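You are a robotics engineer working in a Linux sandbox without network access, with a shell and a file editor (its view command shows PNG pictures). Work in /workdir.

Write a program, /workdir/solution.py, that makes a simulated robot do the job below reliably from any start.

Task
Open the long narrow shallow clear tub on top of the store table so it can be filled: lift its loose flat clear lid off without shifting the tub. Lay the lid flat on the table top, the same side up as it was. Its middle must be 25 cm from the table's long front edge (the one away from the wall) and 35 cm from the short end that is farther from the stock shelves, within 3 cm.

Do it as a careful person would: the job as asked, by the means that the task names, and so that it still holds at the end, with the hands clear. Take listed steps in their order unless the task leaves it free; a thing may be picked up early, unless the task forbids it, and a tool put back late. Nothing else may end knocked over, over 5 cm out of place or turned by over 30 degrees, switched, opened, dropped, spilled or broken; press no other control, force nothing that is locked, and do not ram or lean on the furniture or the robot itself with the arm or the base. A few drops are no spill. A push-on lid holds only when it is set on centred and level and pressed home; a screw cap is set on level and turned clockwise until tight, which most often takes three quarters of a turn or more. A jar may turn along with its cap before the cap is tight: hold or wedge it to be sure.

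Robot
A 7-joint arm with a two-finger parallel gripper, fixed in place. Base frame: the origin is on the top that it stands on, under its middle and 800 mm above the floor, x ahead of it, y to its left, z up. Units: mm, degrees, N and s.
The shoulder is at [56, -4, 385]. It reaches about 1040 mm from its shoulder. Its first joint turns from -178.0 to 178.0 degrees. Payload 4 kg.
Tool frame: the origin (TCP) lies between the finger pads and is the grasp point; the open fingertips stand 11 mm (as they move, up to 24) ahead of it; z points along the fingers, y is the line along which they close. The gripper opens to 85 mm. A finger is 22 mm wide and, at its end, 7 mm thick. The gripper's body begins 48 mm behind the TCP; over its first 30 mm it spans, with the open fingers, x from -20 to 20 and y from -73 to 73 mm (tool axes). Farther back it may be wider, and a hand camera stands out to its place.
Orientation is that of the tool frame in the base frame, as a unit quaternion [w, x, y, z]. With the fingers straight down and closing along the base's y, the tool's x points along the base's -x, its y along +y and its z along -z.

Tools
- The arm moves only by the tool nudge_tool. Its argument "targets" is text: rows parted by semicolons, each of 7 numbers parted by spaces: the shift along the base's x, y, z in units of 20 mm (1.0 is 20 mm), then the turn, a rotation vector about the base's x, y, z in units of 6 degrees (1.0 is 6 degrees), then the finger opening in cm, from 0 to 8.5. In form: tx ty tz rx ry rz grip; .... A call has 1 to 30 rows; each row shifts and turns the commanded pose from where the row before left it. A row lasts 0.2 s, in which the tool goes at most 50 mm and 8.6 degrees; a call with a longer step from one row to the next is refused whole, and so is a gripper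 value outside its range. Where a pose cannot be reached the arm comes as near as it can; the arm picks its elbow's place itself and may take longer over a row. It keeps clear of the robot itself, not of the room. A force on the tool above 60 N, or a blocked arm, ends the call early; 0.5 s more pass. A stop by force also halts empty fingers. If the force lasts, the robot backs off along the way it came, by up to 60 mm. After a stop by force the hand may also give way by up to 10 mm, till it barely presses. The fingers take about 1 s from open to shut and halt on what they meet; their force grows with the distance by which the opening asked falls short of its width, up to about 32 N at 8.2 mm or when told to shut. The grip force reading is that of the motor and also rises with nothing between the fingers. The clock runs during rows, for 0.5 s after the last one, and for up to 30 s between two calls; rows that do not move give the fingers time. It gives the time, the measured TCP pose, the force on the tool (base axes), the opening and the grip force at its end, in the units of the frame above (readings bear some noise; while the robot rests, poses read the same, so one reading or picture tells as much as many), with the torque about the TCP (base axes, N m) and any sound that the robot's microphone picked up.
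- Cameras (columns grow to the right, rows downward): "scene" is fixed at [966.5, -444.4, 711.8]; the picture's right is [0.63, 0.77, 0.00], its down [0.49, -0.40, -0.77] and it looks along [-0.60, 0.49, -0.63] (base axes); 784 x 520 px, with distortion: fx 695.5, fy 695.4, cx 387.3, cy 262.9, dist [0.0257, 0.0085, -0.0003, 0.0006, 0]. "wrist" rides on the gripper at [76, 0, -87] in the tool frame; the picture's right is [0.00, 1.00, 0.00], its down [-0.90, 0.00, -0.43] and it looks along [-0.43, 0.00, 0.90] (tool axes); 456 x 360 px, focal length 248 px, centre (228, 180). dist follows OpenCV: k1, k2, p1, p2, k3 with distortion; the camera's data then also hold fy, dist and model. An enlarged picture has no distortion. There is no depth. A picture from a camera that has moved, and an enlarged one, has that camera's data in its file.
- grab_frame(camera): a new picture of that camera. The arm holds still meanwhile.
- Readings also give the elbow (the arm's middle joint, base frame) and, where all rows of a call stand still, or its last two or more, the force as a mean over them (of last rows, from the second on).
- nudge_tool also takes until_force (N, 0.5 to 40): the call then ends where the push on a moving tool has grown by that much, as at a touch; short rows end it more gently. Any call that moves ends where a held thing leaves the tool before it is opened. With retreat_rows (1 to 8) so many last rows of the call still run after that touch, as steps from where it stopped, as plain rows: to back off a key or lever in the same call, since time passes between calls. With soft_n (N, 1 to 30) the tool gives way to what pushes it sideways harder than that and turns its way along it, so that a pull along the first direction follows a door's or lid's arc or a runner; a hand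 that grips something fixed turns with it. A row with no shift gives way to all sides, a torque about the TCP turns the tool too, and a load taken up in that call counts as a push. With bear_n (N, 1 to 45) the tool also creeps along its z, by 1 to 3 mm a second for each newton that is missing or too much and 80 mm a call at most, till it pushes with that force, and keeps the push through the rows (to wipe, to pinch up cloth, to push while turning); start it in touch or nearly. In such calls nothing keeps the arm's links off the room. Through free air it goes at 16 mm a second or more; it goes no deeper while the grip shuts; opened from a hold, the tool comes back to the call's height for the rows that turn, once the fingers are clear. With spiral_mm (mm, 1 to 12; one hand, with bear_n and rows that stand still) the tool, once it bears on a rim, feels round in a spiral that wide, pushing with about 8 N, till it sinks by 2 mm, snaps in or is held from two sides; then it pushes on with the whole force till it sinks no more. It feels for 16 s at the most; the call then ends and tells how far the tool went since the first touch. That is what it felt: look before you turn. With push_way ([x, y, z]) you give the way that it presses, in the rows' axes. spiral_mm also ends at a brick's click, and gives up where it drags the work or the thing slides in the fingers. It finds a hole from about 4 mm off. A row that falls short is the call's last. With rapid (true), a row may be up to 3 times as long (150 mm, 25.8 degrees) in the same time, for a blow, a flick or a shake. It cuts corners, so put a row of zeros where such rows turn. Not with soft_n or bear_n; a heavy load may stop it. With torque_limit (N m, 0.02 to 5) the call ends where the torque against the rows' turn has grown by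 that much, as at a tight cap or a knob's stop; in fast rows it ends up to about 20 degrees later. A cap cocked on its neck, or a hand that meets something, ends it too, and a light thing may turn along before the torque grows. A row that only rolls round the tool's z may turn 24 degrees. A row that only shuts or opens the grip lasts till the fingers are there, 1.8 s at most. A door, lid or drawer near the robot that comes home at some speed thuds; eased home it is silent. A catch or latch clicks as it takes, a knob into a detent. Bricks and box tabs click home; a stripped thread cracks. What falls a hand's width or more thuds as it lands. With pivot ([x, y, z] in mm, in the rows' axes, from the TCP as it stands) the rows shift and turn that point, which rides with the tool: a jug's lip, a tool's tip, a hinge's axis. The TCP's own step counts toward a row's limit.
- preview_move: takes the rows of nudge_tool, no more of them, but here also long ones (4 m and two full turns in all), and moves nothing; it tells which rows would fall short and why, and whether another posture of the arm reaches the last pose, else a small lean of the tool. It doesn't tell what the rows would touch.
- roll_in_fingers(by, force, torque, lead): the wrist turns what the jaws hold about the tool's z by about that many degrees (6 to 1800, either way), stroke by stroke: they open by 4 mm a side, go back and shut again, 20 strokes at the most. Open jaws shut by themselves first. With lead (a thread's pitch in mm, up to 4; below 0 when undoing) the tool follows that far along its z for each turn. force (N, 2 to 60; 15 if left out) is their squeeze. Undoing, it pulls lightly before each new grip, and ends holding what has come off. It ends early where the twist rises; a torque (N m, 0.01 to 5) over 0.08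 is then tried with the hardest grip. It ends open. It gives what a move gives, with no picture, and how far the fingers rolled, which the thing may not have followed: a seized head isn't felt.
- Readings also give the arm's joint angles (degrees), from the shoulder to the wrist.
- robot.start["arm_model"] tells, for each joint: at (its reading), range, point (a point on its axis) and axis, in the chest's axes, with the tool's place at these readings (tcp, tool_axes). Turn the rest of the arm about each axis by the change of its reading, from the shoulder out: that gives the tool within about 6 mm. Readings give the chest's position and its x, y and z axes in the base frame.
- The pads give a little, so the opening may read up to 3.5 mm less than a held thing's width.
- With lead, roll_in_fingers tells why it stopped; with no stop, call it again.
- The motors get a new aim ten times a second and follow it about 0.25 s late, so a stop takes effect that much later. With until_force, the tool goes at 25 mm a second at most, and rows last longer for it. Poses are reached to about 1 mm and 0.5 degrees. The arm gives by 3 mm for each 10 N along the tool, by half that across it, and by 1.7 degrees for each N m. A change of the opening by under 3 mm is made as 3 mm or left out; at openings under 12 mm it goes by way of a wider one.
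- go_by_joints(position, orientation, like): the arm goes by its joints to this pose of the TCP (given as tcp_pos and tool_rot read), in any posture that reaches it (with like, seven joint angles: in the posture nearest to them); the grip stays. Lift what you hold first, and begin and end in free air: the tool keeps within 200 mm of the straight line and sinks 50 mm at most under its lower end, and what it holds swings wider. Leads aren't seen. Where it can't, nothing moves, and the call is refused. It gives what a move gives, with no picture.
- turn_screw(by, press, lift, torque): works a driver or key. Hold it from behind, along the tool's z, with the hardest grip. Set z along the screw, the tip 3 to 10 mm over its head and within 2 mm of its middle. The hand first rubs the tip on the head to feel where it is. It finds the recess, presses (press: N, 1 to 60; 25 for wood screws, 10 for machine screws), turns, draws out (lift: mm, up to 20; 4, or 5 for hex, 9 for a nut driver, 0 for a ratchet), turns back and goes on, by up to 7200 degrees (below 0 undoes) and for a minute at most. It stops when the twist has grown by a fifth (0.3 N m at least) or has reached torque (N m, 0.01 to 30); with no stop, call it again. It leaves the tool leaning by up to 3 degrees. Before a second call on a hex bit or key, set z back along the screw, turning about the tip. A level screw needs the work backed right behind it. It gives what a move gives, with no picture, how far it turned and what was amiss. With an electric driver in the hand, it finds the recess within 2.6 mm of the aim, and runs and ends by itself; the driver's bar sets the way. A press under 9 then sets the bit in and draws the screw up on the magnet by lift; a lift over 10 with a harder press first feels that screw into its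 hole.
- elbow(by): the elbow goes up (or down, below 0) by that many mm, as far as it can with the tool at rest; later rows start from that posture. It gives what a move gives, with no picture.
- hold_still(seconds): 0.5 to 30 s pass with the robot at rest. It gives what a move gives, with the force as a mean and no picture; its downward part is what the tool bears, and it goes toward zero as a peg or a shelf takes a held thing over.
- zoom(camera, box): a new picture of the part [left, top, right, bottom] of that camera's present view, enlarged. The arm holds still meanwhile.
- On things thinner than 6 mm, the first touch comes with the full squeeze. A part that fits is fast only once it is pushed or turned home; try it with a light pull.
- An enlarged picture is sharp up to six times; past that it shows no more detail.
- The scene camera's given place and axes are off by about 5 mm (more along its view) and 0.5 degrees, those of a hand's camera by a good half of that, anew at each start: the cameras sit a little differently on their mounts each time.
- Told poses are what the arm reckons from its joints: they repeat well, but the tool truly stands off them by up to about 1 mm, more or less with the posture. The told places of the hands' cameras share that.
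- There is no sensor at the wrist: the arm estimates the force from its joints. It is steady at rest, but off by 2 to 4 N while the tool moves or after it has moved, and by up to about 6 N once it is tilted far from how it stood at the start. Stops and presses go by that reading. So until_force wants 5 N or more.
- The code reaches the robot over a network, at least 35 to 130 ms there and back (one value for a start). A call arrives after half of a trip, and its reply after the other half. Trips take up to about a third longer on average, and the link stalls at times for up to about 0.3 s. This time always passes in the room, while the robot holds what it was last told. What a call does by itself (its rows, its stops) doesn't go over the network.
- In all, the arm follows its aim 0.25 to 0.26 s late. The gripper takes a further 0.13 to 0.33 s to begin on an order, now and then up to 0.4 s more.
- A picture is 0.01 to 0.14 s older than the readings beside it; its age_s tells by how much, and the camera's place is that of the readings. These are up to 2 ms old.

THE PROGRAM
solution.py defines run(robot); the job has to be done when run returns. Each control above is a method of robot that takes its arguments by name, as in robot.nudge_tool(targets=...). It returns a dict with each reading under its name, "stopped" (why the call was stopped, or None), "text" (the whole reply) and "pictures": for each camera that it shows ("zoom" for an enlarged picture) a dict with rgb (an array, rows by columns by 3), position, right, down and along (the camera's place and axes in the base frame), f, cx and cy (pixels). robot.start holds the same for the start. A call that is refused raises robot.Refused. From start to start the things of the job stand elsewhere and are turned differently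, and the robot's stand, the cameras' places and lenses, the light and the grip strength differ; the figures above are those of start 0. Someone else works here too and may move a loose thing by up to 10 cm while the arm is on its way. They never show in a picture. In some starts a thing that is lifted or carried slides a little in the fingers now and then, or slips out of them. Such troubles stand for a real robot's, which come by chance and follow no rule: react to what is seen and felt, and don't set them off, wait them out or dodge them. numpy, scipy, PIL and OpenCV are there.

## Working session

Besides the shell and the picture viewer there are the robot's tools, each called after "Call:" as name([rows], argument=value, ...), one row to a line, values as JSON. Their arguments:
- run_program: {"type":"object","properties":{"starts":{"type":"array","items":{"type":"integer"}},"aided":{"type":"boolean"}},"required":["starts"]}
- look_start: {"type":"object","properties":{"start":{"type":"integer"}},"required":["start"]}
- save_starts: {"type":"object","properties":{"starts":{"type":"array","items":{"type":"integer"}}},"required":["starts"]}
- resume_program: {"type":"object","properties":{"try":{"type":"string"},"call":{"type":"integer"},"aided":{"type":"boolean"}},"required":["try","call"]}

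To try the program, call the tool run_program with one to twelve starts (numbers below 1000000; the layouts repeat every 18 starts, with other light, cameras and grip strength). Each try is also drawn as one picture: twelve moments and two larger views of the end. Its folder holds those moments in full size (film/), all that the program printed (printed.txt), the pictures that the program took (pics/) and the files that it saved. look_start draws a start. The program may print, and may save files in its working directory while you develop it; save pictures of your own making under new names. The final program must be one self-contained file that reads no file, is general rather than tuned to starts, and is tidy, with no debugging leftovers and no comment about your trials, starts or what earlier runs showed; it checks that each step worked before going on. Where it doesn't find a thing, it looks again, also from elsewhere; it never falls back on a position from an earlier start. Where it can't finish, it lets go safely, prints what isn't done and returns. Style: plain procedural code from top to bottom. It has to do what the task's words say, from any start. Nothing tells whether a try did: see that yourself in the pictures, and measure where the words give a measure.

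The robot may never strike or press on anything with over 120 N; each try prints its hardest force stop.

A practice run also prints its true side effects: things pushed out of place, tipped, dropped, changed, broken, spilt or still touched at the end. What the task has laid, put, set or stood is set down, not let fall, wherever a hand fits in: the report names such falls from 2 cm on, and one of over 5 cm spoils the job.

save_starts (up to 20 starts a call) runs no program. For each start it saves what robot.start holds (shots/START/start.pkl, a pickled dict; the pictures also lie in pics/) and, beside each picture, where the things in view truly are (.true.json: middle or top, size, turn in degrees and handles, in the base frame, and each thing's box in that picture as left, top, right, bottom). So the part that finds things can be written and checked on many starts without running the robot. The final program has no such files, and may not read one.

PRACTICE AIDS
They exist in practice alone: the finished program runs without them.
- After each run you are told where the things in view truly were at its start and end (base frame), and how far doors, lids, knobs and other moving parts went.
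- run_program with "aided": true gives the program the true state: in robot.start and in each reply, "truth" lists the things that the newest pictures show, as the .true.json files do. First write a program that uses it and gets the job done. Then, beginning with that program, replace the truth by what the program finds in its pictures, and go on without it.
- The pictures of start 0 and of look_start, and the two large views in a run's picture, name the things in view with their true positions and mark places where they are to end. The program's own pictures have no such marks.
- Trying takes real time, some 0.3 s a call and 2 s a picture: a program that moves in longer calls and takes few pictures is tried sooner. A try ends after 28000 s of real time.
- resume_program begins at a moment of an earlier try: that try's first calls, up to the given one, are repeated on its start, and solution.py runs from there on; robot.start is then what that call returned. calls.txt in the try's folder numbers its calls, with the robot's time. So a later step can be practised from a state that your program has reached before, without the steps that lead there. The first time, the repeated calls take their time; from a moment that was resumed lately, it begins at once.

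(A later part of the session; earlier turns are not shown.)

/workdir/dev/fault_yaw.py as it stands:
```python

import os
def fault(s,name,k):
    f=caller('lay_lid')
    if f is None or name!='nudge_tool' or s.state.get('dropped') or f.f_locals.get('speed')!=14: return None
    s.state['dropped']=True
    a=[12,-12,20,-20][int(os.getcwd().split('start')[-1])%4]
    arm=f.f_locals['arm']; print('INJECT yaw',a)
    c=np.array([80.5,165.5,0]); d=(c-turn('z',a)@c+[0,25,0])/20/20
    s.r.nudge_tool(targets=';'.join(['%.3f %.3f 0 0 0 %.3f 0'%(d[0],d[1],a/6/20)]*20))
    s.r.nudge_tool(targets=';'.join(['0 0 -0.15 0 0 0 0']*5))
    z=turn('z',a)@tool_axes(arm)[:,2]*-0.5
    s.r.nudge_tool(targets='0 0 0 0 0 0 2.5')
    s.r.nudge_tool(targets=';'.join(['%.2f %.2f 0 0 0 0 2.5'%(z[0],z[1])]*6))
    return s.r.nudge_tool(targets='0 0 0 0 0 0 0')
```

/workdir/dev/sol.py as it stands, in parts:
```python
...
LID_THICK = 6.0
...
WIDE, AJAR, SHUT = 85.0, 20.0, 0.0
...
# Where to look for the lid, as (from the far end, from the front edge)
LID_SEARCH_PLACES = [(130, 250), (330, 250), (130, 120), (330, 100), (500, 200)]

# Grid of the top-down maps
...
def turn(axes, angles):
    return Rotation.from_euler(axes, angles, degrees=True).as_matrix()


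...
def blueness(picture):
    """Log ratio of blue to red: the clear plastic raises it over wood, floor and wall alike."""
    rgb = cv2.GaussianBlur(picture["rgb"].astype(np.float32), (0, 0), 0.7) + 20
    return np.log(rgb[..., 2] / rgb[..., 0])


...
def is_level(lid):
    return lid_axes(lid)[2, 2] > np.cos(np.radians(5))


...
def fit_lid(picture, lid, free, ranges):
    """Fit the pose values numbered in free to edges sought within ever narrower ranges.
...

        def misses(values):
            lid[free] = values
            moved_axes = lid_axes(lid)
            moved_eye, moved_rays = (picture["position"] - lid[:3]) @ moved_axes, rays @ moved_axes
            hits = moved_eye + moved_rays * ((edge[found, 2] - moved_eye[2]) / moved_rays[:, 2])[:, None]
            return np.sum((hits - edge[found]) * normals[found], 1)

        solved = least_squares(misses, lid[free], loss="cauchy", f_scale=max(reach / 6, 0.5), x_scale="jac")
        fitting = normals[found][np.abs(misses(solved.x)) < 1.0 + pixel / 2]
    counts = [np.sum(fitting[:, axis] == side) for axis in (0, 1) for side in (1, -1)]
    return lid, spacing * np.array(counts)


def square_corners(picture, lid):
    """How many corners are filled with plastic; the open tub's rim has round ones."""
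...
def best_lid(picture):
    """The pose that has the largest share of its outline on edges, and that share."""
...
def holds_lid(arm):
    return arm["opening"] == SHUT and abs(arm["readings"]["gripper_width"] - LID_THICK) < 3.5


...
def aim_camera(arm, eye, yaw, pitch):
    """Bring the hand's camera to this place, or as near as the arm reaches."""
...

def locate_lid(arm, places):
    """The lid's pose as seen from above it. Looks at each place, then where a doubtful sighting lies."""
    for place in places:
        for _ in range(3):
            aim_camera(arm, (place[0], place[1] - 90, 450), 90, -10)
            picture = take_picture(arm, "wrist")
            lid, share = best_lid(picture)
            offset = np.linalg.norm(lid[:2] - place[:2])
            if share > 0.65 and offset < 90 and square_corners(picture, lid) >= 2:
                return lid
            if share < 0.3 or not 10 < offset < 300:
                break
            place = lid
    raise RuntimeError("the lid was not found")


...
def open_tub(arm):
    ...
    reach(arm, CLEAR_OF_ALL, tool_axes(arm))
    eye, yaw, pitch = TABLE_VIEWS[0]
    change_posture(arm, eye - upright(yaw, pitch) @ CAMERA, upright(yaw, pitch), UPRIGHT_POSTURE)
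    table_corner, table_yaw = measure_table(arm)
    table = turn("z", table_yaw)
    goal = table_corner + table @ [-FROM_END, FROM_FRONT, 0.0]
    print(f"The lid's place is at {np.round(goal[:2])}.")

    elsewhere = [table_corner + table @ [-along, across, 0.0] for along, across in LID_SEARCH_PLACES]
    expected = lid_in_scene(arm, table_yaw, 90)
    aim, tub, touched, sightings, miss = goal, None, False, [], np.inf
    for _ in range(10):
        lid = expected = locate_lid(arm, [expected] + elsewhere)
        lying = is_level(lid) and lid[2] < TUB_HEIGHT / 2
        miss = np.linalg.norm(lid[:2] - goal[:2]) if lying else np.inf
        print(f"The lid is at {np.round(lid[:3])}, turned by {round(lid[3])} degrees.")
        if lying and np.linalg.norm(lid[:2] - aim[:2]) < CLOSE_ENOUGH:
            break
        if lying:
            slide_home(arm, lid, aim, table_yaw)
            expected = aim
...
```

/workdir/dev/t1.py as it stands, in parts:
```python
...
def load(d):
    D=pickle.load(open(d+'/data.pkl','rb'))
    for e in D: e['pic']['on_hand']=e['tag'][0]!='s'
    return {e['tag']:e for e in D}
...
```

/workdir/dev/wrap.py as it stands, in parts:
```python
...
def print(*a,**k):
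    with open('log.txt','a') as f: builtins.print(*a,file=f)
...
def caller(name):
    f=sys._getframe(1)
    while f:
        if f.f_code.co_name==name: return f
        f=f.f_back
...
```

```bash
cd /workdir && for s in 0 4; do grep -B1 -A9 INJECT runs/015_start$s/log.txt | cut -c1-330; echo; done
```

```text
  #25 nudge_tool lay_lid lid ([651.0, -10.0, 92.0], -180.0, 0) tub ([650.0, 26.0], 180.0) t 48 p [568.9, -175.1, 93.0] F [-1.4, -1.9, -2.7] w 6.0 J [-68, 93, -27, 72, -52, 73, 63] 
INJECT yaw 12
  #26 nudge_tool lay_lid lid ([628.0, -42.0, 82.0], -170.0, 0) tub ([627.0, -26.0], 179.0) t 60 p [576.8, -218.0, 83.4] F [-4.7, -2.2, 5.2] w 6.0 J [-61, 100, -25, 41, -45, 95, 47] 
  #27 nudge_tool lay_lid lid ([428.0, -133.0, 87.0], 178.0, 0) tub ([546.0, -94.0], 160.0) t 66 p [341.2, -294.8, 87.3] F [-1.7, -2.3, -0.7] w 6.0 J [-90, 92, -17, 67, -37, 95, 64] 
Not done: laying the lid at its place (the way with the lid is blocked).
  #28 nudge_tool let_go lid ([429.0, -134.0, 94.0], 178.0, 0) tub ([546.0, -94.0], 160.0) t 67 p [341.6, -295.6, 94.5] F [-0.9, -2.5, -0.9] w 6.0 J [-90, 91, -17, 67, -37, 95, 64] 
  #29 nudge_tool let_go lid ([656.0, -13.0, 92.0], 178.0, 0) tub ([618.0, -20.0], 169.0) t 74 p [568.6, -174.6, 93.2] F [-2.9, -1.3, -4.3] w 6.0 J [-69, 93, -28, 73, -51, 73, 63] 
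  #30 nudge_tool let_go lid ([656.0, -13.0, 91.0], 178.0, 0) tub ([618.0, -20.0], 169.0) t 75 p [568.6, -174.7, 92.1] F [-3.7, -0.4, -3.1] w 6.0 J [-69, 94, -28, 72, -51, 73, 63] STOP stopped in row 5: the force on the tool changed by as much as was asked; the commanded pose now lies on the row's line, as far along as the tool g
  #31 nudge_tool set_fingers<withdraw lid ([656.0, -13.0, 85.0], 178.0, 3) tub ([618.0, -20.0], 170.0) t 77 p [569.0, -174.7, 100.5] F [-6.7, -0.8, 13.7] w 22.4 J [-69, 93, -29, 73, -51, 73, 63] 
  #32 nudge_tool withdraw<let_go lid ([641.0, -95.0, 138.0], 167.0, 16) tub ([606.0, -82.0], 159.0) t 79 p [526.0, -227.3, 96.0] F [0.7, 1.3, 5.7] w 23.6 J [-74, 93, -26, 68, -47, 80, 60] 
  #33 nudge_tool withdraw<let_go lid ([987.0, -170.0, -787.0], 10.0, 178) tub ([604.0, -82.0], 159.0) t 81 p [523.8, -228.6, 275.9] F [-0.5, -1.8, -2.7] w 24.8 J [-77, 71, -30, 84, -52, 79, 52] 

  #25 nudge_tool lay_lid lid ([694.0, 14.0, 92.0], -180.0, 0) tub ([694.0, 50.0], 180.0) t 49 p [613.9, -149.9, 92.8] F [0.1, 1.0, -1.8] w 6.0 J [-62, 93, -27, 70, -57, 72, 64] 
INJECT yaw 12
  #26 nudge_tool lay_lid lid ([670.0, -18.0, 83.0], -170.0, 0) tub ([671.0, -2.0], 178.0) t 61 p [621.1, -193.5, 83.1] F [-1.8, -1.1, 7.0] w 6.0 J [-55, 101, -24, 37, -50, 94, 45] 
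  #27 nudge_tool lay_lid lid ([538.0, -66.0, 84.0], -170.0, 0) tub ([585.0, -69.0], 162.0) t 65 p [488.1, -240.6, 83.3] F [5.7, 1.5, 8.4] w 6.0 J [-69, 97, -20, 52, -43, 98, 55] 
  #28 nudge_tool lay_lid lid ([423.0, -90.0, 86.0], 178.0, 1) tub ([522.0, -104.0], 148.0) t 69 p [339.4, -250.8, 88.0] F [1.0, 0.8, -1.7] w 6.0 J [-89, 90, -14, 77, -38, 90, 71] 
Not done: laying the lid at its place (the way with the lid is blocked).
  #29 nudge_tool let_go lid ([423.0, -90.0, 91.0], 178.0, 1) tub ([522.0, -104.0], 148.0) t 70 p [339.2, -251.5, 92.7] F [0.4, 0.3, -1.9] w 6.0 J [-89, 89, -14, 77, -39, 90, 71] 
  #30 nudge_tool let_go lid ([562.0, -39.0, 93.0], 178.0, 0) tub ([567.0, -70.0], 152.0) t 74 p [476.5, -199.8, 93.2] F [0.7, 0.0, -0.7] w 6.0 J [-76, 90, -21, 79, -49, 79, 69] 
  #31 nudge_tool let_go lid ([700.0, 11.0, 93.0], 178.0, 0) tub ([655.0, 5.0], 165.0) t 78 p [614.9, -149.1, 93.2] F [0.9, 0.0, 0.3] w 6.0 J [-62, 94, -28, 70, -57, 72, 63] 
  #32 nudge_tool let_go lid ([699.0, 12.0, 92.0], 178.0, 0) tub ([655.0, 5.0], 165.0) t 80 p [613.7, -149.2, 92.0] F [-0.1, 1.3, 1.6] w 6.0 J [-62, 94, -28, 70, -57, 72, 63] STOP stopped in row 5: the force on the tool changed by as much as was asked; the commanded pose now lies on the row's line, as far along as the tool got
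  #33 nudge_tool set_fingers<withdraw lid ([700.0, 11.0, 85.0], 178.0, 3) tub ([655.0, 5.0], 165.0) t 81 p [615.0, -149.5, 100.6] F [-3.7, 0.9, 14.6] w 22.4 J [-63, 93, -28, 71, -57, 72, 63] 
```

```bash
cd /workdir/dev && python - <<'EOF'
s=open('sol.py').read()
s=s.replace('''    return arm["opening"] == SHUT and abs(arm["readings"]["gripper_width"] - LID_THICK) < 3.5''','''    return arm["opening"] == SHUT and arm["readings"]["gripper_width"] > LID_THICK - 3.5''')
open('sol.py','w').write(s)
s=open('fault_yaw.py').read()
s=s.replace("[12,-12,20,-20]","[12,8,20,15]").replace("d=(c-turn('z',a)@c+[0,25,0])/20/20","d=np.array([10,-10,0])/20/20")
open('fault_yaw.py','w').write(s)
EOF
cat sol.py wrap.py fault_yaw.py > ../solution.py
```

```text
(no output)
```

Call:
run_program(starts=[0,2,4,5,10,15], aided=true)

```text
start 0: the program ran to its end; ended at 166 s after 70 calls; force stops 0; side effects: none; picture: runs/016_start0/film.png
truly, at the start (base frame, mm): tub lid middle [650.0, 26.0, 78.0], turned 180.0 degrees; store table top [300.0, -52.0, 0.0], turned 0.0 degrees
truly, at the end (base frame, mm): tub lid middle [421.0, 0.0, 3.0], turned -180.0 degrees; store table top [300.0, -52.0, 0.0], turned 0.0 degrees; clear tub middle [650.0, 26.0, 38.0], turned 180.0 degrees

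start 2: the program ran to its end; ended at 322 s after 127 calls; force stops 0; side effects: none; picture: runs/016_start2/film.png
truly, at the start (base frame, mm): tub lid middle [650.0, 5.0, 78.0], turned 180.0 degrees; store table top [300.0, -2.0, 0.0], turned 0.0 degrees; clear tub middle [650.0, 5.0, 38.0], turned 180.0 degrees
truly, at the end (base frame, mm): tub lid middle [428.0, 43.0, 3.0], turned 180.0 degrees; store table top [300.0, -2.0, 0.0], turned 0.0 degrees; clear tub middle [650.0, 5.0, 38.0], turned 180.0 degrees

start 4: the program ran to its end; ended at 188 s after 77 calls; force stops 0; side effects: none; picture: runs/016_start4/film.png
truly, at the start (base frame, mm): tub lid middle [694.0, 50.0, 78.0], turned 180.0 degrees; store table top [300.0, -2.0, 0.0], turned 0.0 degrees
truly, at the end (base frame, mm): tub lid middle [422.0, 48.0, 3.0], turned -180.0 degrees; store table top [300.0, -2.0, 0.0], turned 0.0 degrees; clear tub middle [694.0, 50.0, 38.0], turned 180.0 degrees

start 5: the program ran to its end; ended at 121 s after 51 calls; force stops 0; side effects: none; picture: runs/016_start5/film.png
truly, at the start (base frame, mm): tub lid middle [650.0, -108.0, 78.0], turned 180.0 degrees; store table top [300.0, -52.0, 0.0], turned 0.0 degrees; clear tub middle [650.0, -108.0, 38.0], turned 180.0 degrees
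truly, at the end (base frame, mm): tub lid middle [420.0, -1.0, 3.0], turned -179.0 degrees; store table top [300.0, -52.0, 0.0], turned 0.0 degrees; clear tub middle [650.0, -108.0, 38.0], turned 180.0 degrees

start 10: the program ran to its end; ended at 114 s after 50 calls; force stops 0; side effects: none; picture: runs/016_start10/film.png
truly, at the start (base frame, mm): tub lid middle [691.0, 0.0, 78.0], turned 180.0 degrees; store table top [300.0, -52.0, 0.0], turned 0.0 degrees; clear tub middle [691.0, 0.0, 38.0], turned 180.0 degrees
truly, at the end (base frame, mm): tub lid middle [425.0, -2.0, 3.0], turned -180.0 degrees; store table top [300.0, -52.0, 0.0], turned 0.0 degrees; clear tub middle [691.0, 0.0, 38.0], turned 180.0 degrees

start 15: the program ran to its end; ended at 196 s after 77 calls; force stops 0; side effects: none; picture: runs/016_start15/film.png
truly, at the start (base frame, mm): tub lid middle [711.0, 100.0, 78.0], turned 180.0 degrees; store table top [300.0, 48.0, 0.0], turned 0.0 degrees; clear tub middle [711.0, 100.0, 38.0], turned 180.0 degrees
truly, at the end (base frame, mm): tub lid middle [424.0, 92.0, 3.0], turned 180.0 degrees; store table top [300.0, 48.0, 0.0], turned 0.0 degrees; clear tub middle [711.0, 100.0, 38.0], turned 180.0 degrees
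```

```bash
cd /workdir && for d in runs/016_*; do echo == $d; grep -v -E '^  #' $d/log.txt | cut -c1-200; grep STOP $d/log.txt | cut -c1-260; done 2>&1 | head -150
```

```text
== runs/016_start0
The lid's place is at [421.   0.].
The lid is at [647.  27.  84.], turned by 0 degrees.
INJECT yaw 12
The lid slipped out of the fingers.
The lid is at [621.  -4.  84.], turned by 12 degrees.
The lid is at [ 420. -130.    9.], turned by 0 degrees.
The lid is at [418.   1.   9.], turned by 0 degrees.
Done: the lid lies flat, 3 mm from its place.
== runs/016_start10
The lid's place is at [426.  -2.].
The lid is at [695.   2.  80.], turned by 0 degrees.
INJECT yaw 20
The lid is at [ 431. -137.    5.], turned by 0 degrees.
The lid is at [429.  -2.   6.], turned by 1 degrees.
Done: the lid lies flat, 3 mm from its place.
== runs/016_start15
The lid's place is at [425.  93.].
The lid is at [713.  98.  80.], turned by 0 degrees.
INJECT yaw 15
The lid slipped out of the fingers.
The lid is at [678.  66.  80.], turned by 15 degrees.
The lid is at [425. -43.   5.], turned by 0 degrees.
The lid is at [425.  88.   5.], turned by 0 degrees.
Done: the lid lies flat, 5 mm from its place.
== runs/016_start2
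The lid's place is at [427.  42.].
The lid is at [654.   1.  82.], turned by 0 degrees.
INJECT yaw 20
The lid slipped out of the fingers.
The lid is at [602. -29.  83.], turned by 20 degrees.
The lid is at [602. -28.  83.], turned by 20 degrees.
The lid is at [602. -29.  83.], turned by 20 degrees.
The lid is at [602. -29.  83.], turned by 20 degrees.
The lid is at [603. -29.  84.], turned by 20 degrees.
The lid is at [602. -28.  83.], turned by 20 degrees.
The lid is at [603. -29.  84.], turned by 20 degrees.
The lid is at [432. -97.   9.], turned by 0 degrees.
The lid is at [432.  37.   9.], turned by 0 degrees.
Done: the lid lies flat, 7 mm from its place.
== runs/016_start4
The lid's place is at [422.  48.].
The lid is at [695.  50.  76.], turned by 0 degrees.
INJECT yaw 12
The lid slipped out of the fingers.
The lid is at [670.  17.  77.], turned by 12 degrees.
The lid is at [424. -85.   3.], turned by 0 degrees.
The lid is at [423.  47.   3.], turned by 0 degrees.
Done: the lid lies flat, 1 mm from its place.
== runs/016_start5
The lid's place is at [423.  -2.].
The lid is at [ 653. -109.   82.], turned by 0 degrees.
INJECT yaw 8
The lid is at [ 427. -134.    8.], turned by 0 degrees.
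The lid is at [422.  -2.   8.], turned by 1 degrees.
Done: the lid lies flat, 1 mm from its place.
```

```bash
cd /workdir && cat > /tmp/t7.py <<'EOF'
import sys,pickle,numpy as np,cv2
sys.path.insert(0,'/workdir/dev'); import sol
np.set_printoptions(suppress=True,linewidth=200)
D=pickle.load(open('/workdir/runs/016_start2/data.pkl','rb'))
ims=[]
for d in D:
    if d['cam']=='zoom':
        p=dict(d['pic'],on_hand=True); t=d['truth']['tub lid']
        lid=np.array([t['centre'][0]+3,t['centre'][1]-4,81,(t['yaw']+90)%180-90,0,0])
        f,L=sol.fit_lid(p,lid,[0,1],(16,8,3))
        print(d['n'],t['centre'],t['yaw'],np.round(f[:2],1),L,p['rgb'].shape,p['f'])
        b=sol.blueness(p); b=np.clip((b+0.7)*255/0.8,0,255).astype(np.uint8)
        ims.append(cv2.resize(np.vstack([p['rgb'][...,::-1],cv2.cvtColor(b,cv2.COLOR_GRAY2BGR)]),(400,632),interpolation=cv2.INTER_AREA))
cv2.imwrite('/tmp/m.png',np.hstack([ims[2],ims[3],ims[-1]]))
EOF
python /tmp/t7.py
```

```text
12 [650.0, 5.0, 78.0] 180.0 [654.1   0.9] [80.  0. 95.  0.] (360, 456, 3) 495.2
15 [650.0, 5.0, 78.0] 180.0 [644.5   8.3] [ 70.   0. 105.   0.] (360, 456, 3) 495.2
39 [598.0, -23.0, 78.0] -160.0 [602.4 -27. ] [85.  0. 90.  0.] (360, 456, 3) 495.2
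42 [598.0, -23.0, 78.0] -160.0 [598.5 -18. ] [ 0.  0. 95.  0.] (360, 456, 3) 495.2
48 [598.0, -23.0, 78.0] -160.0 [601.7 -27.7] [85.  0. 90.  0.] (360, 456, 3) 495.2
51 [598.0, -23.0, 78.0] -160.0 [598.8 -17.7] [ 0.  0. 95.  0.] (360, 456, 3) 495.2
57 [598.0, -23.0, 78.0] -160.0 [602.  -27.7] [85.  0. 90.  0.] (360, 456, 3) 495.2
60 [598.0, -23.0, 78.0] -160.0 [598.6 -18. ] [ 0.  0. 95.  0.] (360, 456, 3) 495.2
66 [598.0, -23.0, 78.0] -160.0 [602.4 -27.6] [85.  0. 90.  0.] (360, 456, 3) 495.2
69 [598.0, -23.0, 78.0] -160.0 [598.4 -17.9] [ 0.  0. 95.  0.] (360, 456, 3) 495.2
75 [598.0, -23.0, 78.0] -160.0 [601.9 -27.6] [80.  0. 90.  0.] (360, 456, 3) 495.2
78 [598.0, -23.0, 78.0] -160.0 [598.2 -17.7] [ 0.  0. 95.  0.] (360, 456, 3) 495.2
84 [598.0, -23.0, 78.0] -160.0 [602.  -27.7] [85.  0. 90.  0.] (360, 456, 3) 495.2
87 [598.0, -23.0, 78.0] -160.0 [592.7 -20.3] [ 80.   0. 100.   0.] (360, 456, 3) 495.2
93 [598.0, -23.0, 78.0] -160.0 [602.  -27.5] [80.  0. 90.  0.] (360, 456, 3) 495.2
96 [598.0, -23.0, 78.0] -160.0 [598.5 -17.9] [ 0.  0. 95.  0.] (360, 456, 3) 495.2
```

View /tmp/m.png

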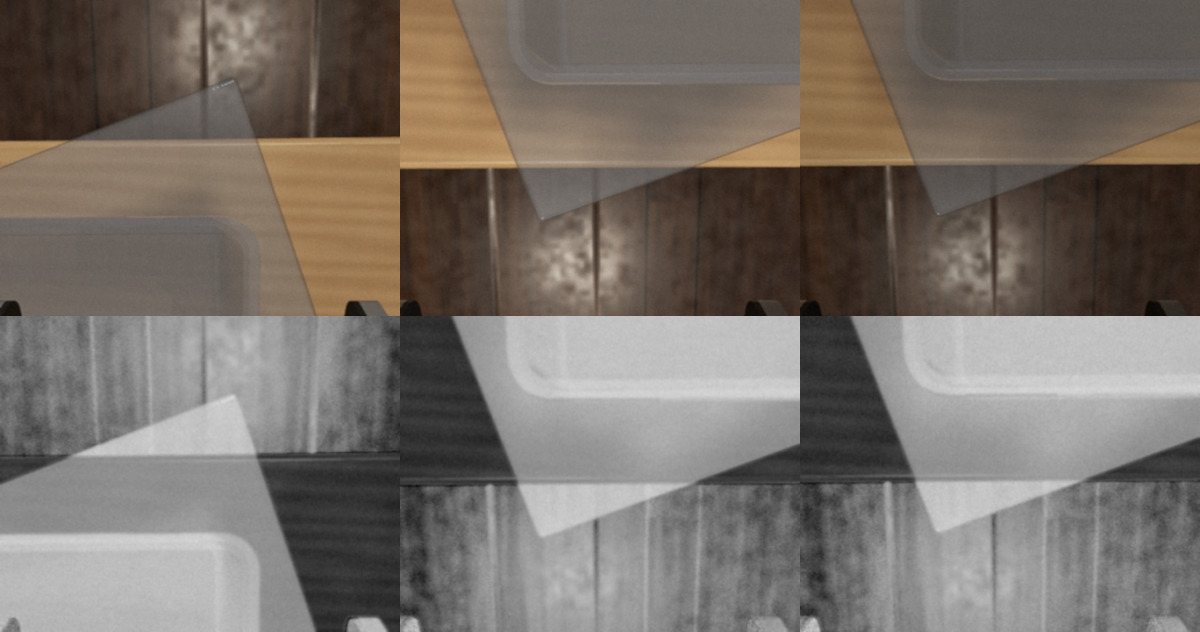

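```bash
cd /workdir/dev && cp sol.py sol_old.py && python - <<'EOF'
s=open('sol.py').read()
old='''        solved = least_squares(misses, lid[free], loss="cauchy", f_scale=max(reach / 6, 0.5), x_scale="jac")
        fitting = normals[found][np.abs(misses(solved.x)) < 1.0 + pixel / 2]
'''
new='''        # The first loss draws the pose in from afar, the second sheds stray edges.
        for loss in ("soft_l1", "cauchy"):
            lid[free] = least_squares(misses, lid[free], loss=loss, f_scale=max(reach / 6, 0.5)).x
        fitting = normals[found][np.abs(misses(lid[free])) < 1.0 + pixel / 2]
'''
assert old in s
open('sol.py','w').write(s.replace(old,new))
EOF
cat > /tmp/t8.py <<'EOF'
import sys,pickle,glob,numpy as np,cv2
sys.path.insert(0,'/workdir/dev'); import sol, sol_old
np.set_printoptions(suppress=True,linewidth=200)
rng=np.random.default_rng(0)
fs=sorted(glob.glob('/workdir/runs/013_*/data.pkl')+glob.glob('/workdir/runs/016_*/data.pkl')+glob.glob('/workdir/runs/014_start[67]/data.pkl')+glob.glob('/workdir/runs/015_start[139]/data.pkl'))
res={'old':[],'new':[]}
for f in fs:
    Z=[d for d in pickle.load(open(f,'rb')) if d['cam']=='zoom'][:4]
    for d in Z:
        p=dict(d['pic'],on_hand=True); t=d['truth']['tub lid']
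        base=np.array([t['centre'][0],t['centre'][1],81,(t['yaw']+90)%180-90,0,0])
        ref,L0=sol.fit_lid(p,base,[0,1],(16,8,3))
        for k in range(8):
            e=rng.uniform(-14,14,2); lid=ref.copy(); lid[:2]+=e
            for n,m in (('old',sol_old),('new',sol)):
                g,L=m.fit_lid(p,lid,[0,1],(16,8,3))
                res[n].append((np.abs(e).max(),np.linalg.norm(g[:2]-ref[:2]),min(L[0],L[2]),*e))
for n,r in res.items():
    r=np.array(r); rej=r[:,2]<35; bad=~rej&(r[:,1]>1.2)
    print(n,len(r),'rejected',rej.sum(),'accepted but off',bad.sum(),'smallest start error of those',np.sort(r[rej,0])[:5].round(1),r[bad][:12].round(1))
EOF
time python /tmp/t8.py
```

```text
old 496 rejected 23 accepted but off 8 smallest start error of those [ 5.1  8.6  9.9 10.4 10.5] [[ 11.5  11.7  45.    0.7 -11.5]
 [  8.7  11.6  45.   -5.   -8.7]
 [ 12.9  11.6  50.   12.9 -12. ]
 [ 12.   13.3  50.  -11.9 -12. ]
 [  5.5   7.6  80.    5.5  -4.8]
 [ 12.4   7.6  80.   12.4  -8.4]
 [ 13.1  11.8  50.   -7.7 -13.1]
 [ 14.   13.4  50.   10.  -14. ]]
new 496 rejected 0 accepted but off 0 smallest start error of those [] []
real	0m38.010s
user	0m34.945s
sys	0m3.193s
```

```bash
cd /workdir && cat > /tmp/t9.py <<'EOF'
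import sys,pickle,glob,numpy as np,cv2
sys.path.insert(0,'/workdir/dev'); import sol
from multiprocessing import Pool
np.set_printoptions(suppress=True,linewidth=200)
def job(f):
    cv2.setNumThreads(1)
    out=[]
    for d in pickle.load(open(f,'rb')):
        if d['tag']=='locate_lid' and d['cam']=='wrist' and d['pic']['rgb'].any():
            p=dict(d['pic'],on_hand=True); t=np.array(d['truth']['tub lid']['centre'])+[0,0,3]
            place=np.array(p['position'][:2])+[0,90]
            l,s=sol.best_lid(p)
            out.append((f.split('/')[-2],d['n'],t,np.linalg.norm(place-t[:2]),l[:3]-t,s,sol.square_corners(p,l),sol.is_level(l),d['truth']['tub lid']['tilt']))
    return out
fs=sorted(sum([glob.glob('/workdir/runs/%s_*/data.pkl'%r) for r in sys.argv[1:]],[]))
with Pool(2) as P: R=sum(P.map(job,fs),[])
for name,sel in (('tub',lambda z:z>70),('lean',lambda z:20<z<70),('flat',lambda z:z<20)):
    rr=[r for r in R if sel(r[2][2]) and r[3]<90]
    print(name,len(rr),'lowest shares',np.round(sorted(r[5] for r in rr)[:8],2),'corners',np.bincount([r[6] for r in rr]),'max err',np.abs([r[4] for r in rr]).max(0).round(1),'level wrong',sum(r[7]!=(r[8]<5) for r in rr))
for r in R:
    if r[3]>=90 or r[5]<0.8 or r[6]<3: print(r[0],r[1],r[2],round(r[3]),r[4].round(1),round(r[5],2),r[6])
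EOF
time timeout 550 python /tmp/t9.py 013 014 016
```

```text
tub 41 lowest shares [0.8  0.81 0.82 0.82 0.83 0.83 0.83 0.84] corners [ 0  0  1 14 26] max err [5.2 6.5 9.2] level wrong 0
lean 7 lowest shares [0.59 0.79 0.81 0.84 0.88 0.89 0.9 ] corners [0 1 0 4 2] max err [13.8 14.   6.5] level wrong 1
flat 50 lowest shares [0.91 0.94 0.94 0.95 0.96 0.96 0.97 0.97] corners [ 0  0  0  4 46] max err [5.  6.8 7.5] level wrong 0
013_start0 31 [489. -95.  45.] 78 [-3.2  1.2  3.1] 0.79 3
013_start10 32 [ 518. -136.    6.] 91 [ 4.2 -0.4 -0.9] 0.81 2
013_start16 32 [492. -16.  46.] 100 [ 0.1 -8.2  0.2] 0.75 1
013_start2 33 [492. -96.  46.] 65 [ 13.8 -14.   -6.5] 0.59 1
013_start4 32 [519. -78.   6.] 98 [ 1.7 -1.  -3.6] 0.83 3
013_start5 33 [ 577. -140.   81.] 153 [ 3.2 -2.1 -1.2] 0.67 3
014_start15 11 [711. 100.  81.] 265 [ 37.8 -19.3 -75. ] 0.35 1
014_start15 13 [711. 100.  81.] 153 [ 2.4 -2.8 -1.9] 0.56 2
014_start7 11 [600.  91.  81.] 215 [-10.7   2.3   5.3] 0.5 1
016_start0 32 [624.  -6.  81.] 240 [0.5 1.7 0. ] 0.5 3
016_start0 34 [624.  -6.  81.] 1 [-2.8  1.8  2.8] 0.81 2
016_start15 33 [677.  68.  81.] 274 [-249.3 -315.9  -75. ] 0.35 2
016_start15 35 [677.  68.  81.] 405 [-299.4 -433.     4.7] 0.5 1
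016_start15 37 [677.  68.  81.] 526 [-335.6 -478.8    5.6] 0.51 0
016_start2 34 [598. -23.  81.] 183 [ 5.2 -4.4  0.8] 0.58 2
016_start4 33 [669.  17.  81.] 267 [-207.5 -310.4  -21.2] 0.45 2
016_start4 35 [669.  17.  81.] 397 [-289.7 -446.5    3.7] 0.45 1
016_start4 37 [669.  17.  81.] 532 [-326.2 -458.8    9.4] 0.44 3
real	2m12.957s
user	4m10.537s
sys	0m3.364s
```

```bash
cd /workdir/dev && python - <<'EOF'
s=open('sol.py').read()
old=s[s.index('def locate_lid'):s.index('            aim_camera(arm, (place[0], place[1] - 90')]
new='''def locate_lid(arm, expected, table_corner, table):
    """The lid's pose as seen from above it. Looks along the table, and follows up doubtful sightings on it."""
    elsewhere = [table_corner + table @ [-along, across, 0.0] for along, across in LID_SEARCH_PLACES]
    for place in [expected] + elsewhere:
        for _ in range(3):
            along, across = (place[:2] - table_corner[:2]) @ table[:2, :2] * [-1, 1]
            if not (0 < along < LID_RANGE[0] and 0 < across < LID_RANGE[1]):
                break
'''
s=s.replace(old,new)
s=s.replace("if share < 0.3 or not 10 < offset < 300:","if share < 0.3 or offset < 10:")
s=s.replace('''    elsewhere = [table_corner + table @ [-along, across, 0.0] for along, across in LID_SEARCH_PLACES]
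    expected = lid_in_scene''','''    expected = lid_in_scene''')
s=s.replace("locate_lid(arm, [expected] + elsewhere)","locate_lid(arm, expected, table_corner, table)")
s=s.replace('''(330, 100), (500, 200)]
''','''(330, 100), (450, 200)]
LID_RANGE = (480, 370)
''')
open('sol.py','w').write(s)
EOF
cat > fault_blank.py <<'EOF'

import os
def fault(s,name,k):
    mode=int(os.getcwd().split('start')[-1])//18
    if name=='grab_frame' and ((mode==0 and caller('locate_lid')) or (mode==1 and caller('measure_table'))):
        r=s.r.grab_frame(**k); p=r['pictures']['wrist']; p['rgb']=p['rgb']*0; return r
EOF
cat sol.py wrap.py fault_blank.py > ../solution.py
```

```text
(no output)
```

Call:
run_program(starts=[0,3,7,13,18,21,31], aided=true)

```text
start 0: the program ran to its end; ended at 34 s after 17 calls; force stops 0; side effects: none; picture: runs/017_start0/film.png
truly, at the start (base frame, mm): tub lid middle [650.0, 26.0, 78.0], turned 180.0 degrees; store table top [300.0, -52.0, 0.0], turned 0.0 degrees
truly, at the end (base frame, mm): tub lid middle [650.0, 26.0, 78.0], turned 180.0 degrees; store table top [300.0, -52.0, 0.0], turned 0.0 degrees

start 3: the program ran to its end; ended at 42 s after 17 calls; force stops 0; side effects: none; picture: runs/017_start3/film.png
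truly, at the start (base frame, mm): tub lid middle [628.0, 0.0, 78.0], turned 180.0 degrees; store table top [250.0, -52.0, 0.0], turned 0.0 degrees; clear tub middle [628.0, 0.0, 38.0], turned 180.0 degrees
truly, at the end (base frame, mm): tub lid middle [628.0, 0.0, 78.0], turned 180.0 degrees; store table top [250.0, -52.0, 0.0], turned 0.0 degrees

start 7: the program ran to its end; ended at 34 s after 17 calls; force stops 0; side effects: none; picture: runs/017_start7/film.png
truly, at the start (base frame, mm): tub lid middle [600.0, 91.0, 78.0], turned 180.0 degrees; store table top [250.0, -2.0, 0.0], turned 0.0 degrees; clear tub middle [600.0, 91.0, 38.0], turned 180.0 degrees
truly, at the end (base frame, mm): tub lid middle [600.0, 91.0, 78.0], turned 180.0 degrees; store table top [250.0, -2.0, 0.0], turned 0.0 degrees

start 13: the program ran to its end; ended at 44 s after 17 calls; force stops 0; side effects: none; picture: runs/017_start13/film.png
truly, at the start (base frame, mm): tub lid middle [650.0, 171.0, 78.0], turned 180.0 degrees; store table top [300.0, 48.0, 0.0], turned 0.0 degrees; clear tub middle [650.0, 171.0, 38.0], turned 180.0 degrees
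truly, at the end (base frame, mm): tub lid middle [650.0, 171.0, 78.0], turned 180.0 degrees; store table top [300.0, 48.0, 0.0], turned 0.0 degrees

start 18: the program ran to its end; ended at 28 s after 10 calls; force stops 0; side effects: none; picture: runs/017_start18/film.png
truly, at the start (base frame, mm): tub lid middle [650.0, 26.0, 78.0], turned 180.0 degrees; store table top [300.0, -52.0, 0.0], turned 0.0 degrees; clear tub middle [650.0, 26.0, 38.0], turned 180.0 degrees
truly, at the end (base frame, mm): tub lid middle [650.0, 26.0, 78.0], turned 180.0 degrees; store table top [300.0, -52.0, 0.0], turned 0.0 degrees

start 21: the program ran to its end; ended at 18 s after 10 calls; force stops 0; side effects: none; picture: runs/017_start21/film.png
truly, at the start (base frame, mm): tub lid middle [628.0, 0.0, 78.0], turned 180.0 degrees; store table top [250.0, -52.0, 0.0], turned 0.0 degrees; clear tub middle [628.0, 0.0, 38.0], turned 180.0 degrees
truly, at the end (base frame, mm): tub lid middle [628.0, 0.0, 78.0], turned 180.0 degrees; store table top [250.0, -52.0, 0.0], turned 0.0 degrees

start 31: the program ran to its end; ended at 18 s after 10 calls; force stops 0; side effects: none; picture: runs/017_start31/film.png
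truly, at the start (base frame, mm): tub lid middle [650.0, 171.0, 78.0], turned 180.0 degrees; store table top [300.0, 48.0, 0.0], turned 0.0 degrees; clear tub middle [650.0, 171.0, 38.0], turned 180.0 degrees
truly, at the end (base frame, mm): tub lid middle [650.0, 171.0, 78.0], turned 180.0 degrees; store table top [300.0, 48.0, 0.0], turned 0.0 degrees
```

```bash
cd /workdir && for d in runs/017_*; do echo == $d; grep -v -E '^  #' $d/log.txt | cut -c1-200; grep STOP $d/log.txt | cut -c1-260; grep -c grab_frame $d/log.txt; done 2>&1 | head -150
```

```text
== runs/017_start0
The lid's place is at [421.   0.].
Not done: laying the lid at its place (the lid was not found).
8
== runs/017_start13
The lid's place is at [423.  97.].
Not done: laying the lid at its place (the lid was not found).
8
== runs/017_start18
Not done: laying the lid at its place (the table's front edge and far end were not found).
4
== runs/017_start21
Not done: laying the lid at its place (the table's front edge and far end were not found).
4
== runs/017_start3
The lid's place is at [377.   0.].
Not done: laying the lid at its place (the lid was not found).
8
== runs/017_start31
Not done: laying the lid at its place (the table's front edge and far end were not found).
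4
== runs/017_start7
The lid's place is at [370.  47.].
Not done: laying the lid at its place (the lid was not found).
8
```

```bash
cd /workdir/dev && cp sol.py ../solution.py && python -c "import ast;ast.parse(open('/workdir/solution.py').read())" && grep -n -i -E 'truth|open\(|pickle|debug|INJECT' ../solution.py; wc -l ../solution.py; awk 'length>120' ../solution.py
```

```text
599 ../solution.py
```

Call:
run_program(starts=[2016,2017,2018,2019,2020,2021,2022,2023,2024,2025,2026,2027])

```text
start 2016: the program ran to its end; ended at 115 s after 44 calls; force stops 0; side effects: none; picture: runs/018_start2016/film.png
truly, at the start (base frame, mm): tub lid middle [650.0, 26.0, 78.0], turned 180.0 degrees; store table top [300.0, -52.0, 0.0], turned 0.0 degrees; clear tub middle [650.0, 26.0, 38.0], turned 180.0 degrees
truly, at the end (base frame, mm): tub lid middle [425.0, -8.0, 3.0], turned -180.0 degrees; store table top [300.0, -52.0, 0.0], turned 0.0 degrees; clear tub middle [650.0, 26.0, 38.0], turned 180.0 degrees
The lid's place is at [425.  -7.].
The lid is at [651.  22.  77.], turned by 0 degrees.
The lid is at [ 428. -147.    3.], turned by 0 degrees.
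The lid is at [427. -13.   4.], turned by 0 degrees.
Done: the lid lies flat, 6 mm from its place.

start 2017: the program ran to its end; ended at 119 s after 46 calls; force stops 0; side effects: none; picture: runs/018_start2017/film.png
truly, at the start (base frame, mm): tub lid middle [650.0, -75.0, 78.0], turned 180.0 degrees; store table top [300.0, -52.0, 0.0], turned 0.0 degrees; clear tub middle [650.0, -75.0, 38.0], turned 180.0 degrees
truly, at the end (base frame, mm): tub lid middle [425.0, 0.0, 3.0], turned -180.0 degrees; store table top [300.0, -52.0, 0.0], turned 0.0 degrees; clear tub middle [650.0, -75.0, 38.0], turned 180.0 degrees
The lid's place is at [425.   0.].
The lid is at [651. -73.  81.], turned by 0 degrees.
The lid is at [ 428. -132.    8.], turned by -1 degrees.
The lid is at [426.   2.   8.], turned by 0 degrees.
Done: the lid lies flat, 2 mm from its place.

start 2018: the program ran to its end; ended at 110 s after 46 calls; force stops 0; side effects: none; picture: runs/018_start2018/film.png
truly, at the start (base frame, mm): tub lid middle [650.0, 5.0, 78.0], turned 180.0 degrees; store table top [300.0, -2.0, 0.0], turned 0.0 degrees
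truly, at the end (base frame, mm): tub lid middle [424.0, 45.0, 3.0], turned -180.0 degrees; store table top [300.0, -2.0, 0.0], turned 0.0 degrees; clear tub middle [650.0, 5.0, 38.0], turned 180.0 degrees
The lid's place is at [425.  45.].
The lid is at [648.   5.  75.], turned by 0 degrees.
The lid is at [423. -90.   2.], turned by 0 degrees.
The lid is at [422.  44.   2.], turned by 0 degrees.
Done: the lid lies flat, 3 mm from its place.

start 2019: the program ran to its end; ended at 113 s after 44 calls; force stops 0; side effects: none; picture: runs/018_start2019/film.png
truly, at the start (base frame, mm): tub lid middle [628.0, 0.0, 78.0], turned 180.0 degrees; store table top [250.0, -52.0, 0.0], turned 0.0 degrees; clear tub middle [628.0, 0.0, 38.0], turned 180.0 degrees
truly, at the end (base frame, mm): tub lid middle [368.0, 1.0, 3.0], turned -180.0 degrees; store table top [250.0, -52.0, 0.0], turned 0.0 degrees; clear tub middle [628.0, 0.0, 38.0], turned 180.0 degrees
The lid's place is at [369.   1.].
The lid is at [627.   5.  79.], turned by 0 degrees.
The lid is at [ 366. -128.    5.], turned by 1 degrees.
The lid is at [366.   5.   5.], turned by 1 degrees.
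Done: the lid lies flat, 5 mm from its place.

start 2020: the program ran to its end; ended at 116 s after 45 calls; force stops 0; side effects: none; picture: runs/018_start2020/film.png
truly, at the start (base frame, mm): tub lid middle [694.0, 50.0, 78.0], turned 180.0 degrees; store table top [300.0, -2.0, 0.0], turned 0.0 degrees; clear tub middle [694.0, 50.0, 38.0], turned 180.0 degrees
truly, at the end (base frame, mm): tub lid middle [426.0, 51.0, 3.0], turned 180.0 degrees; store table top [300.0, -2.0, 0.0], turned 0.0 degrees; clear tub middle [694.0, 50.0, 38.0], turned 180.0 degrees
The lid's place is at [425.  51.].
The lid is at [697.  54.  77.], turned by 0 degrees.
The lid is at [428. -81.   3.], turned by 0 degrees.
The lid is at [428.  53.   3.], turned by 0 degrees.
Done: the lid lies flat, 4 mm from its place.

start 2021: the program ran to its end; ended at 156 s after 60 calls; force stops 0; side effects: tub a lid on the floor; tub a lid was dropped, not set down; tub lid was let fall 85 cm into its place; picture: runs/018_start2021/film.png
truly, at the start (base frame, mm): tub lid middle [650.0, -108.0, 78.0], turned 180.0 degrees; store table top [300.0, -52.0, 0.0], turned 0.0 degrees; clear tub middle [650.0, -108.0, 38.0], turned 180.0 degrees
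truly, at the end (base frame, mm): tub lid middle [866.0, -3.0, -797.0], turned 5.0 degrees; store table top [300.0, -52.0, 0.0], turned 0.0 degrees; clear tub middle [653.0, -110.0, 38.0], turned 180.0 degrees
The lid's place is at [426.  -5.].
The lid is at [ 656. -106.   86.], turned by 1 degrees.
The lid is at [ 666. -126.   -6.], turned by 0 degrees.
The lid is at [ 669. -134.   -6.], turned by 0 degrees.
The lid is at [666. -99. -13.], turned by 0 degrees.
The lid is at [ 665. -129.   -6.], turned by 0 degrees.
Not done: laying the lid at its place (the hand can't get to [ 791. -130.  208.]).

start 2022: the program ran to its end; ended at 115 s after 45 calls; force stops 0; side effects: none; picture: runs/018_start2022/film.png
truly, at the start (base frame, mm): tub lid middle [650.0, 99.0, 78.0], turned 180.0 degrees; store table top [300.0, -2.0, 0.0], turned 0.0 degrees; clear tub middle [650.0, 99.0, 38.0], turned 180.0 degrees
truly, at the end (base frame, mm): tub lid middle [426.0, 45.0, 3.0], turned 180.0 degrees; store table top [300.0, -2.0, 0.0], turned 0.0 degrees; clear tub middle [650.0, 99.0, 38.0], turned 180.0 degrees
The lid's place is at [423.  45.].
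The lid is at [650.  97.  76.], turned by 0 degrees.
The lid is at [424. -92.   5.], turned by 0 degrees.
The lid is at [426.  42.   5.], turned by 0 degrees.
Done: the lid lies flat, 4 mm from its place.

start 2023: the program ran to its end; ended at 116 s after 45 calls; force stops 0; side effects: none; picture: runs/018_start2023/film.png
truly, at the start (base frame, mm): tub lid middle [600.0, 91.0, 78.0], turned 180.0 degrees; store table top [250.0, -2.0, 0.0], turned 0.0 degrees; clear tub middle [600.0, 91.0, 38.0], turned 180.0 degrees
truly, at the end (base frame, mm): tub lid middle [375.0, 46.0, 3.0], turned 179.0 degrees; store table top [250.0, -2.0, 0.0], turned 0.0 degrees; clear tub middle [600.0, 91.0, 38.0], turned 180.0 degrees
The lid's place is at [373.  46.].
The lid is at [599.  88.  80.], turned by 0 degrees.
The lid is at [372. -91.   7.], turned by 0 degrees.
The lid is at [374.  43.   7.], turned by -1 degrees.
Done: the lid lies flat, 3 mm from its place.

start 2024: the program ran to its end; ended at 108 s after 46 calls; force stops 0; side effects: none; picture: runs/018_start2024/film.png
truly, at the start (base frame, mm): tub lid middle [650.0, -72.0, 78.0], turned 180.0 degrees; store table top [300.0, -52.0, 0.0], turned 0.0 degrees; clear tub middle [650.0, -72.0, 38.0], turned 180.0 degrees
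truly, at the end (base frame, mm): tub lid middle [426.0, -5.0, 3.0], turned -180.0 degrees; store table top [300.0, -52.0, 0.0], turned 0.0 degrees; clear tub middle [650.0, -72.0, 38.0], turned 180.0 degrees
The lid's place is at [427.  -5.].
The lid is at [648. -73.  77.], turned by 0 degrees.
The lid is at [ 423. -142.    5.], turned by 0 degrees.
The lid is at [424.  -9.   5.], turned by 0 degrees.
Done: the lid lies flat, 5 mm from its place.

start 2025: the program ran to its end; ended at 103 s after 43 calls; force stops 0; side effects: none; picture: runs/018_start2025/film.png
truly, at the start (base frame, mm): tub lid middle [650.0, 34.0, 78.0], turned 180.0 degrees; store table top [300.0, -52.0, 0.0], turned 0.0 degrees; clear tub middle [650.0, 34.0, 38.0], turned 180.0 degrees
truly, at the end (base frame, mm): tub lid middle [423.0, 3.0, 3.0], turned -180.0 degrees; store table top [300.0, -52.0, 0.0], turned 0.0 degrees; clear tub middle [650.0, 34.0, 38.0], turned 180.0 degrees
The lid's place is at [422.   2.].
The lid is at [651.  38.  77.], turned by 0 degrees.
The lid is at [ 423. -128.    3.], turned by 0 degrees.
The lid is at [423.   7.   3.], turned by 0 degrees.
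Done: the lid lies flat, 4 mm from its place.

start 2026: the program ran to its end; ended at 105 s after 45 calls; force stops 0; side effects: none; picture: runs/018_start2026/film.png
truly, at the start (base frame, mm): tub lid middle [691.0, 0.0, 78.0], turned 180.0 degrees; store table top [300.0, -52.0, 0.0], turned 0.0 degrees; clear tub middle [691.0, 0.0, 38.0], turned 180.0 degrees
truly, at the end (base frame, mm): tub lid middle [421.0, 0.0, 3.0], turned -180.0 degrees; store table top [300.0, -52.0, 0.0], turned 0.0 degrees; clear tub middle [691.0, 0.0, 38.0], turned 180.0 degrees
The lid's place is at [422.   0.].
The lid is at [691.   3.  79.], turned by 0 degrees.
The lid is at [ 422. -133.    5.], turned by 0 degrees.
The lid is at [421.   1.   5.], turned by 0 degrees.
Done: the lid lies flat, 2 mm from its place.

start 2027: the program ran to its end; ended at 113 s after 44 calls; force stops 0; side effects: none; picture: runs/018_start2027/film.png
truly, at the start (base frame, mm): tub lid middle [600.0, -17.0, 78.0], turned 180.0 degrees; store table top [250.0, -2.0, 0.0], turned 0.0 degrees; clear tub middle [600.0, -17.0, 38.0], turned 180.0 degrees
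truly, at the end (base frame, mm): tub lid middle [373.0, 45.0, 3.0], turned 180.0 degrees; store table top [250.0, -2.0, 0.0], turned 0.0 degrees; clear tub middle [600.0, -17.0, 38.0], turned 180.0 degrees
The lid's place is at [372.  45.].
The lid is at [602. -16.  68.], turned by 0 degrees.
The lid is at [375. -91.  -3.], turned by 0 degrees.
The lid is at [376.  44.  -3.], turned by 0 degrees.
Done: the lid lies flat, 4 mm from its place.
```

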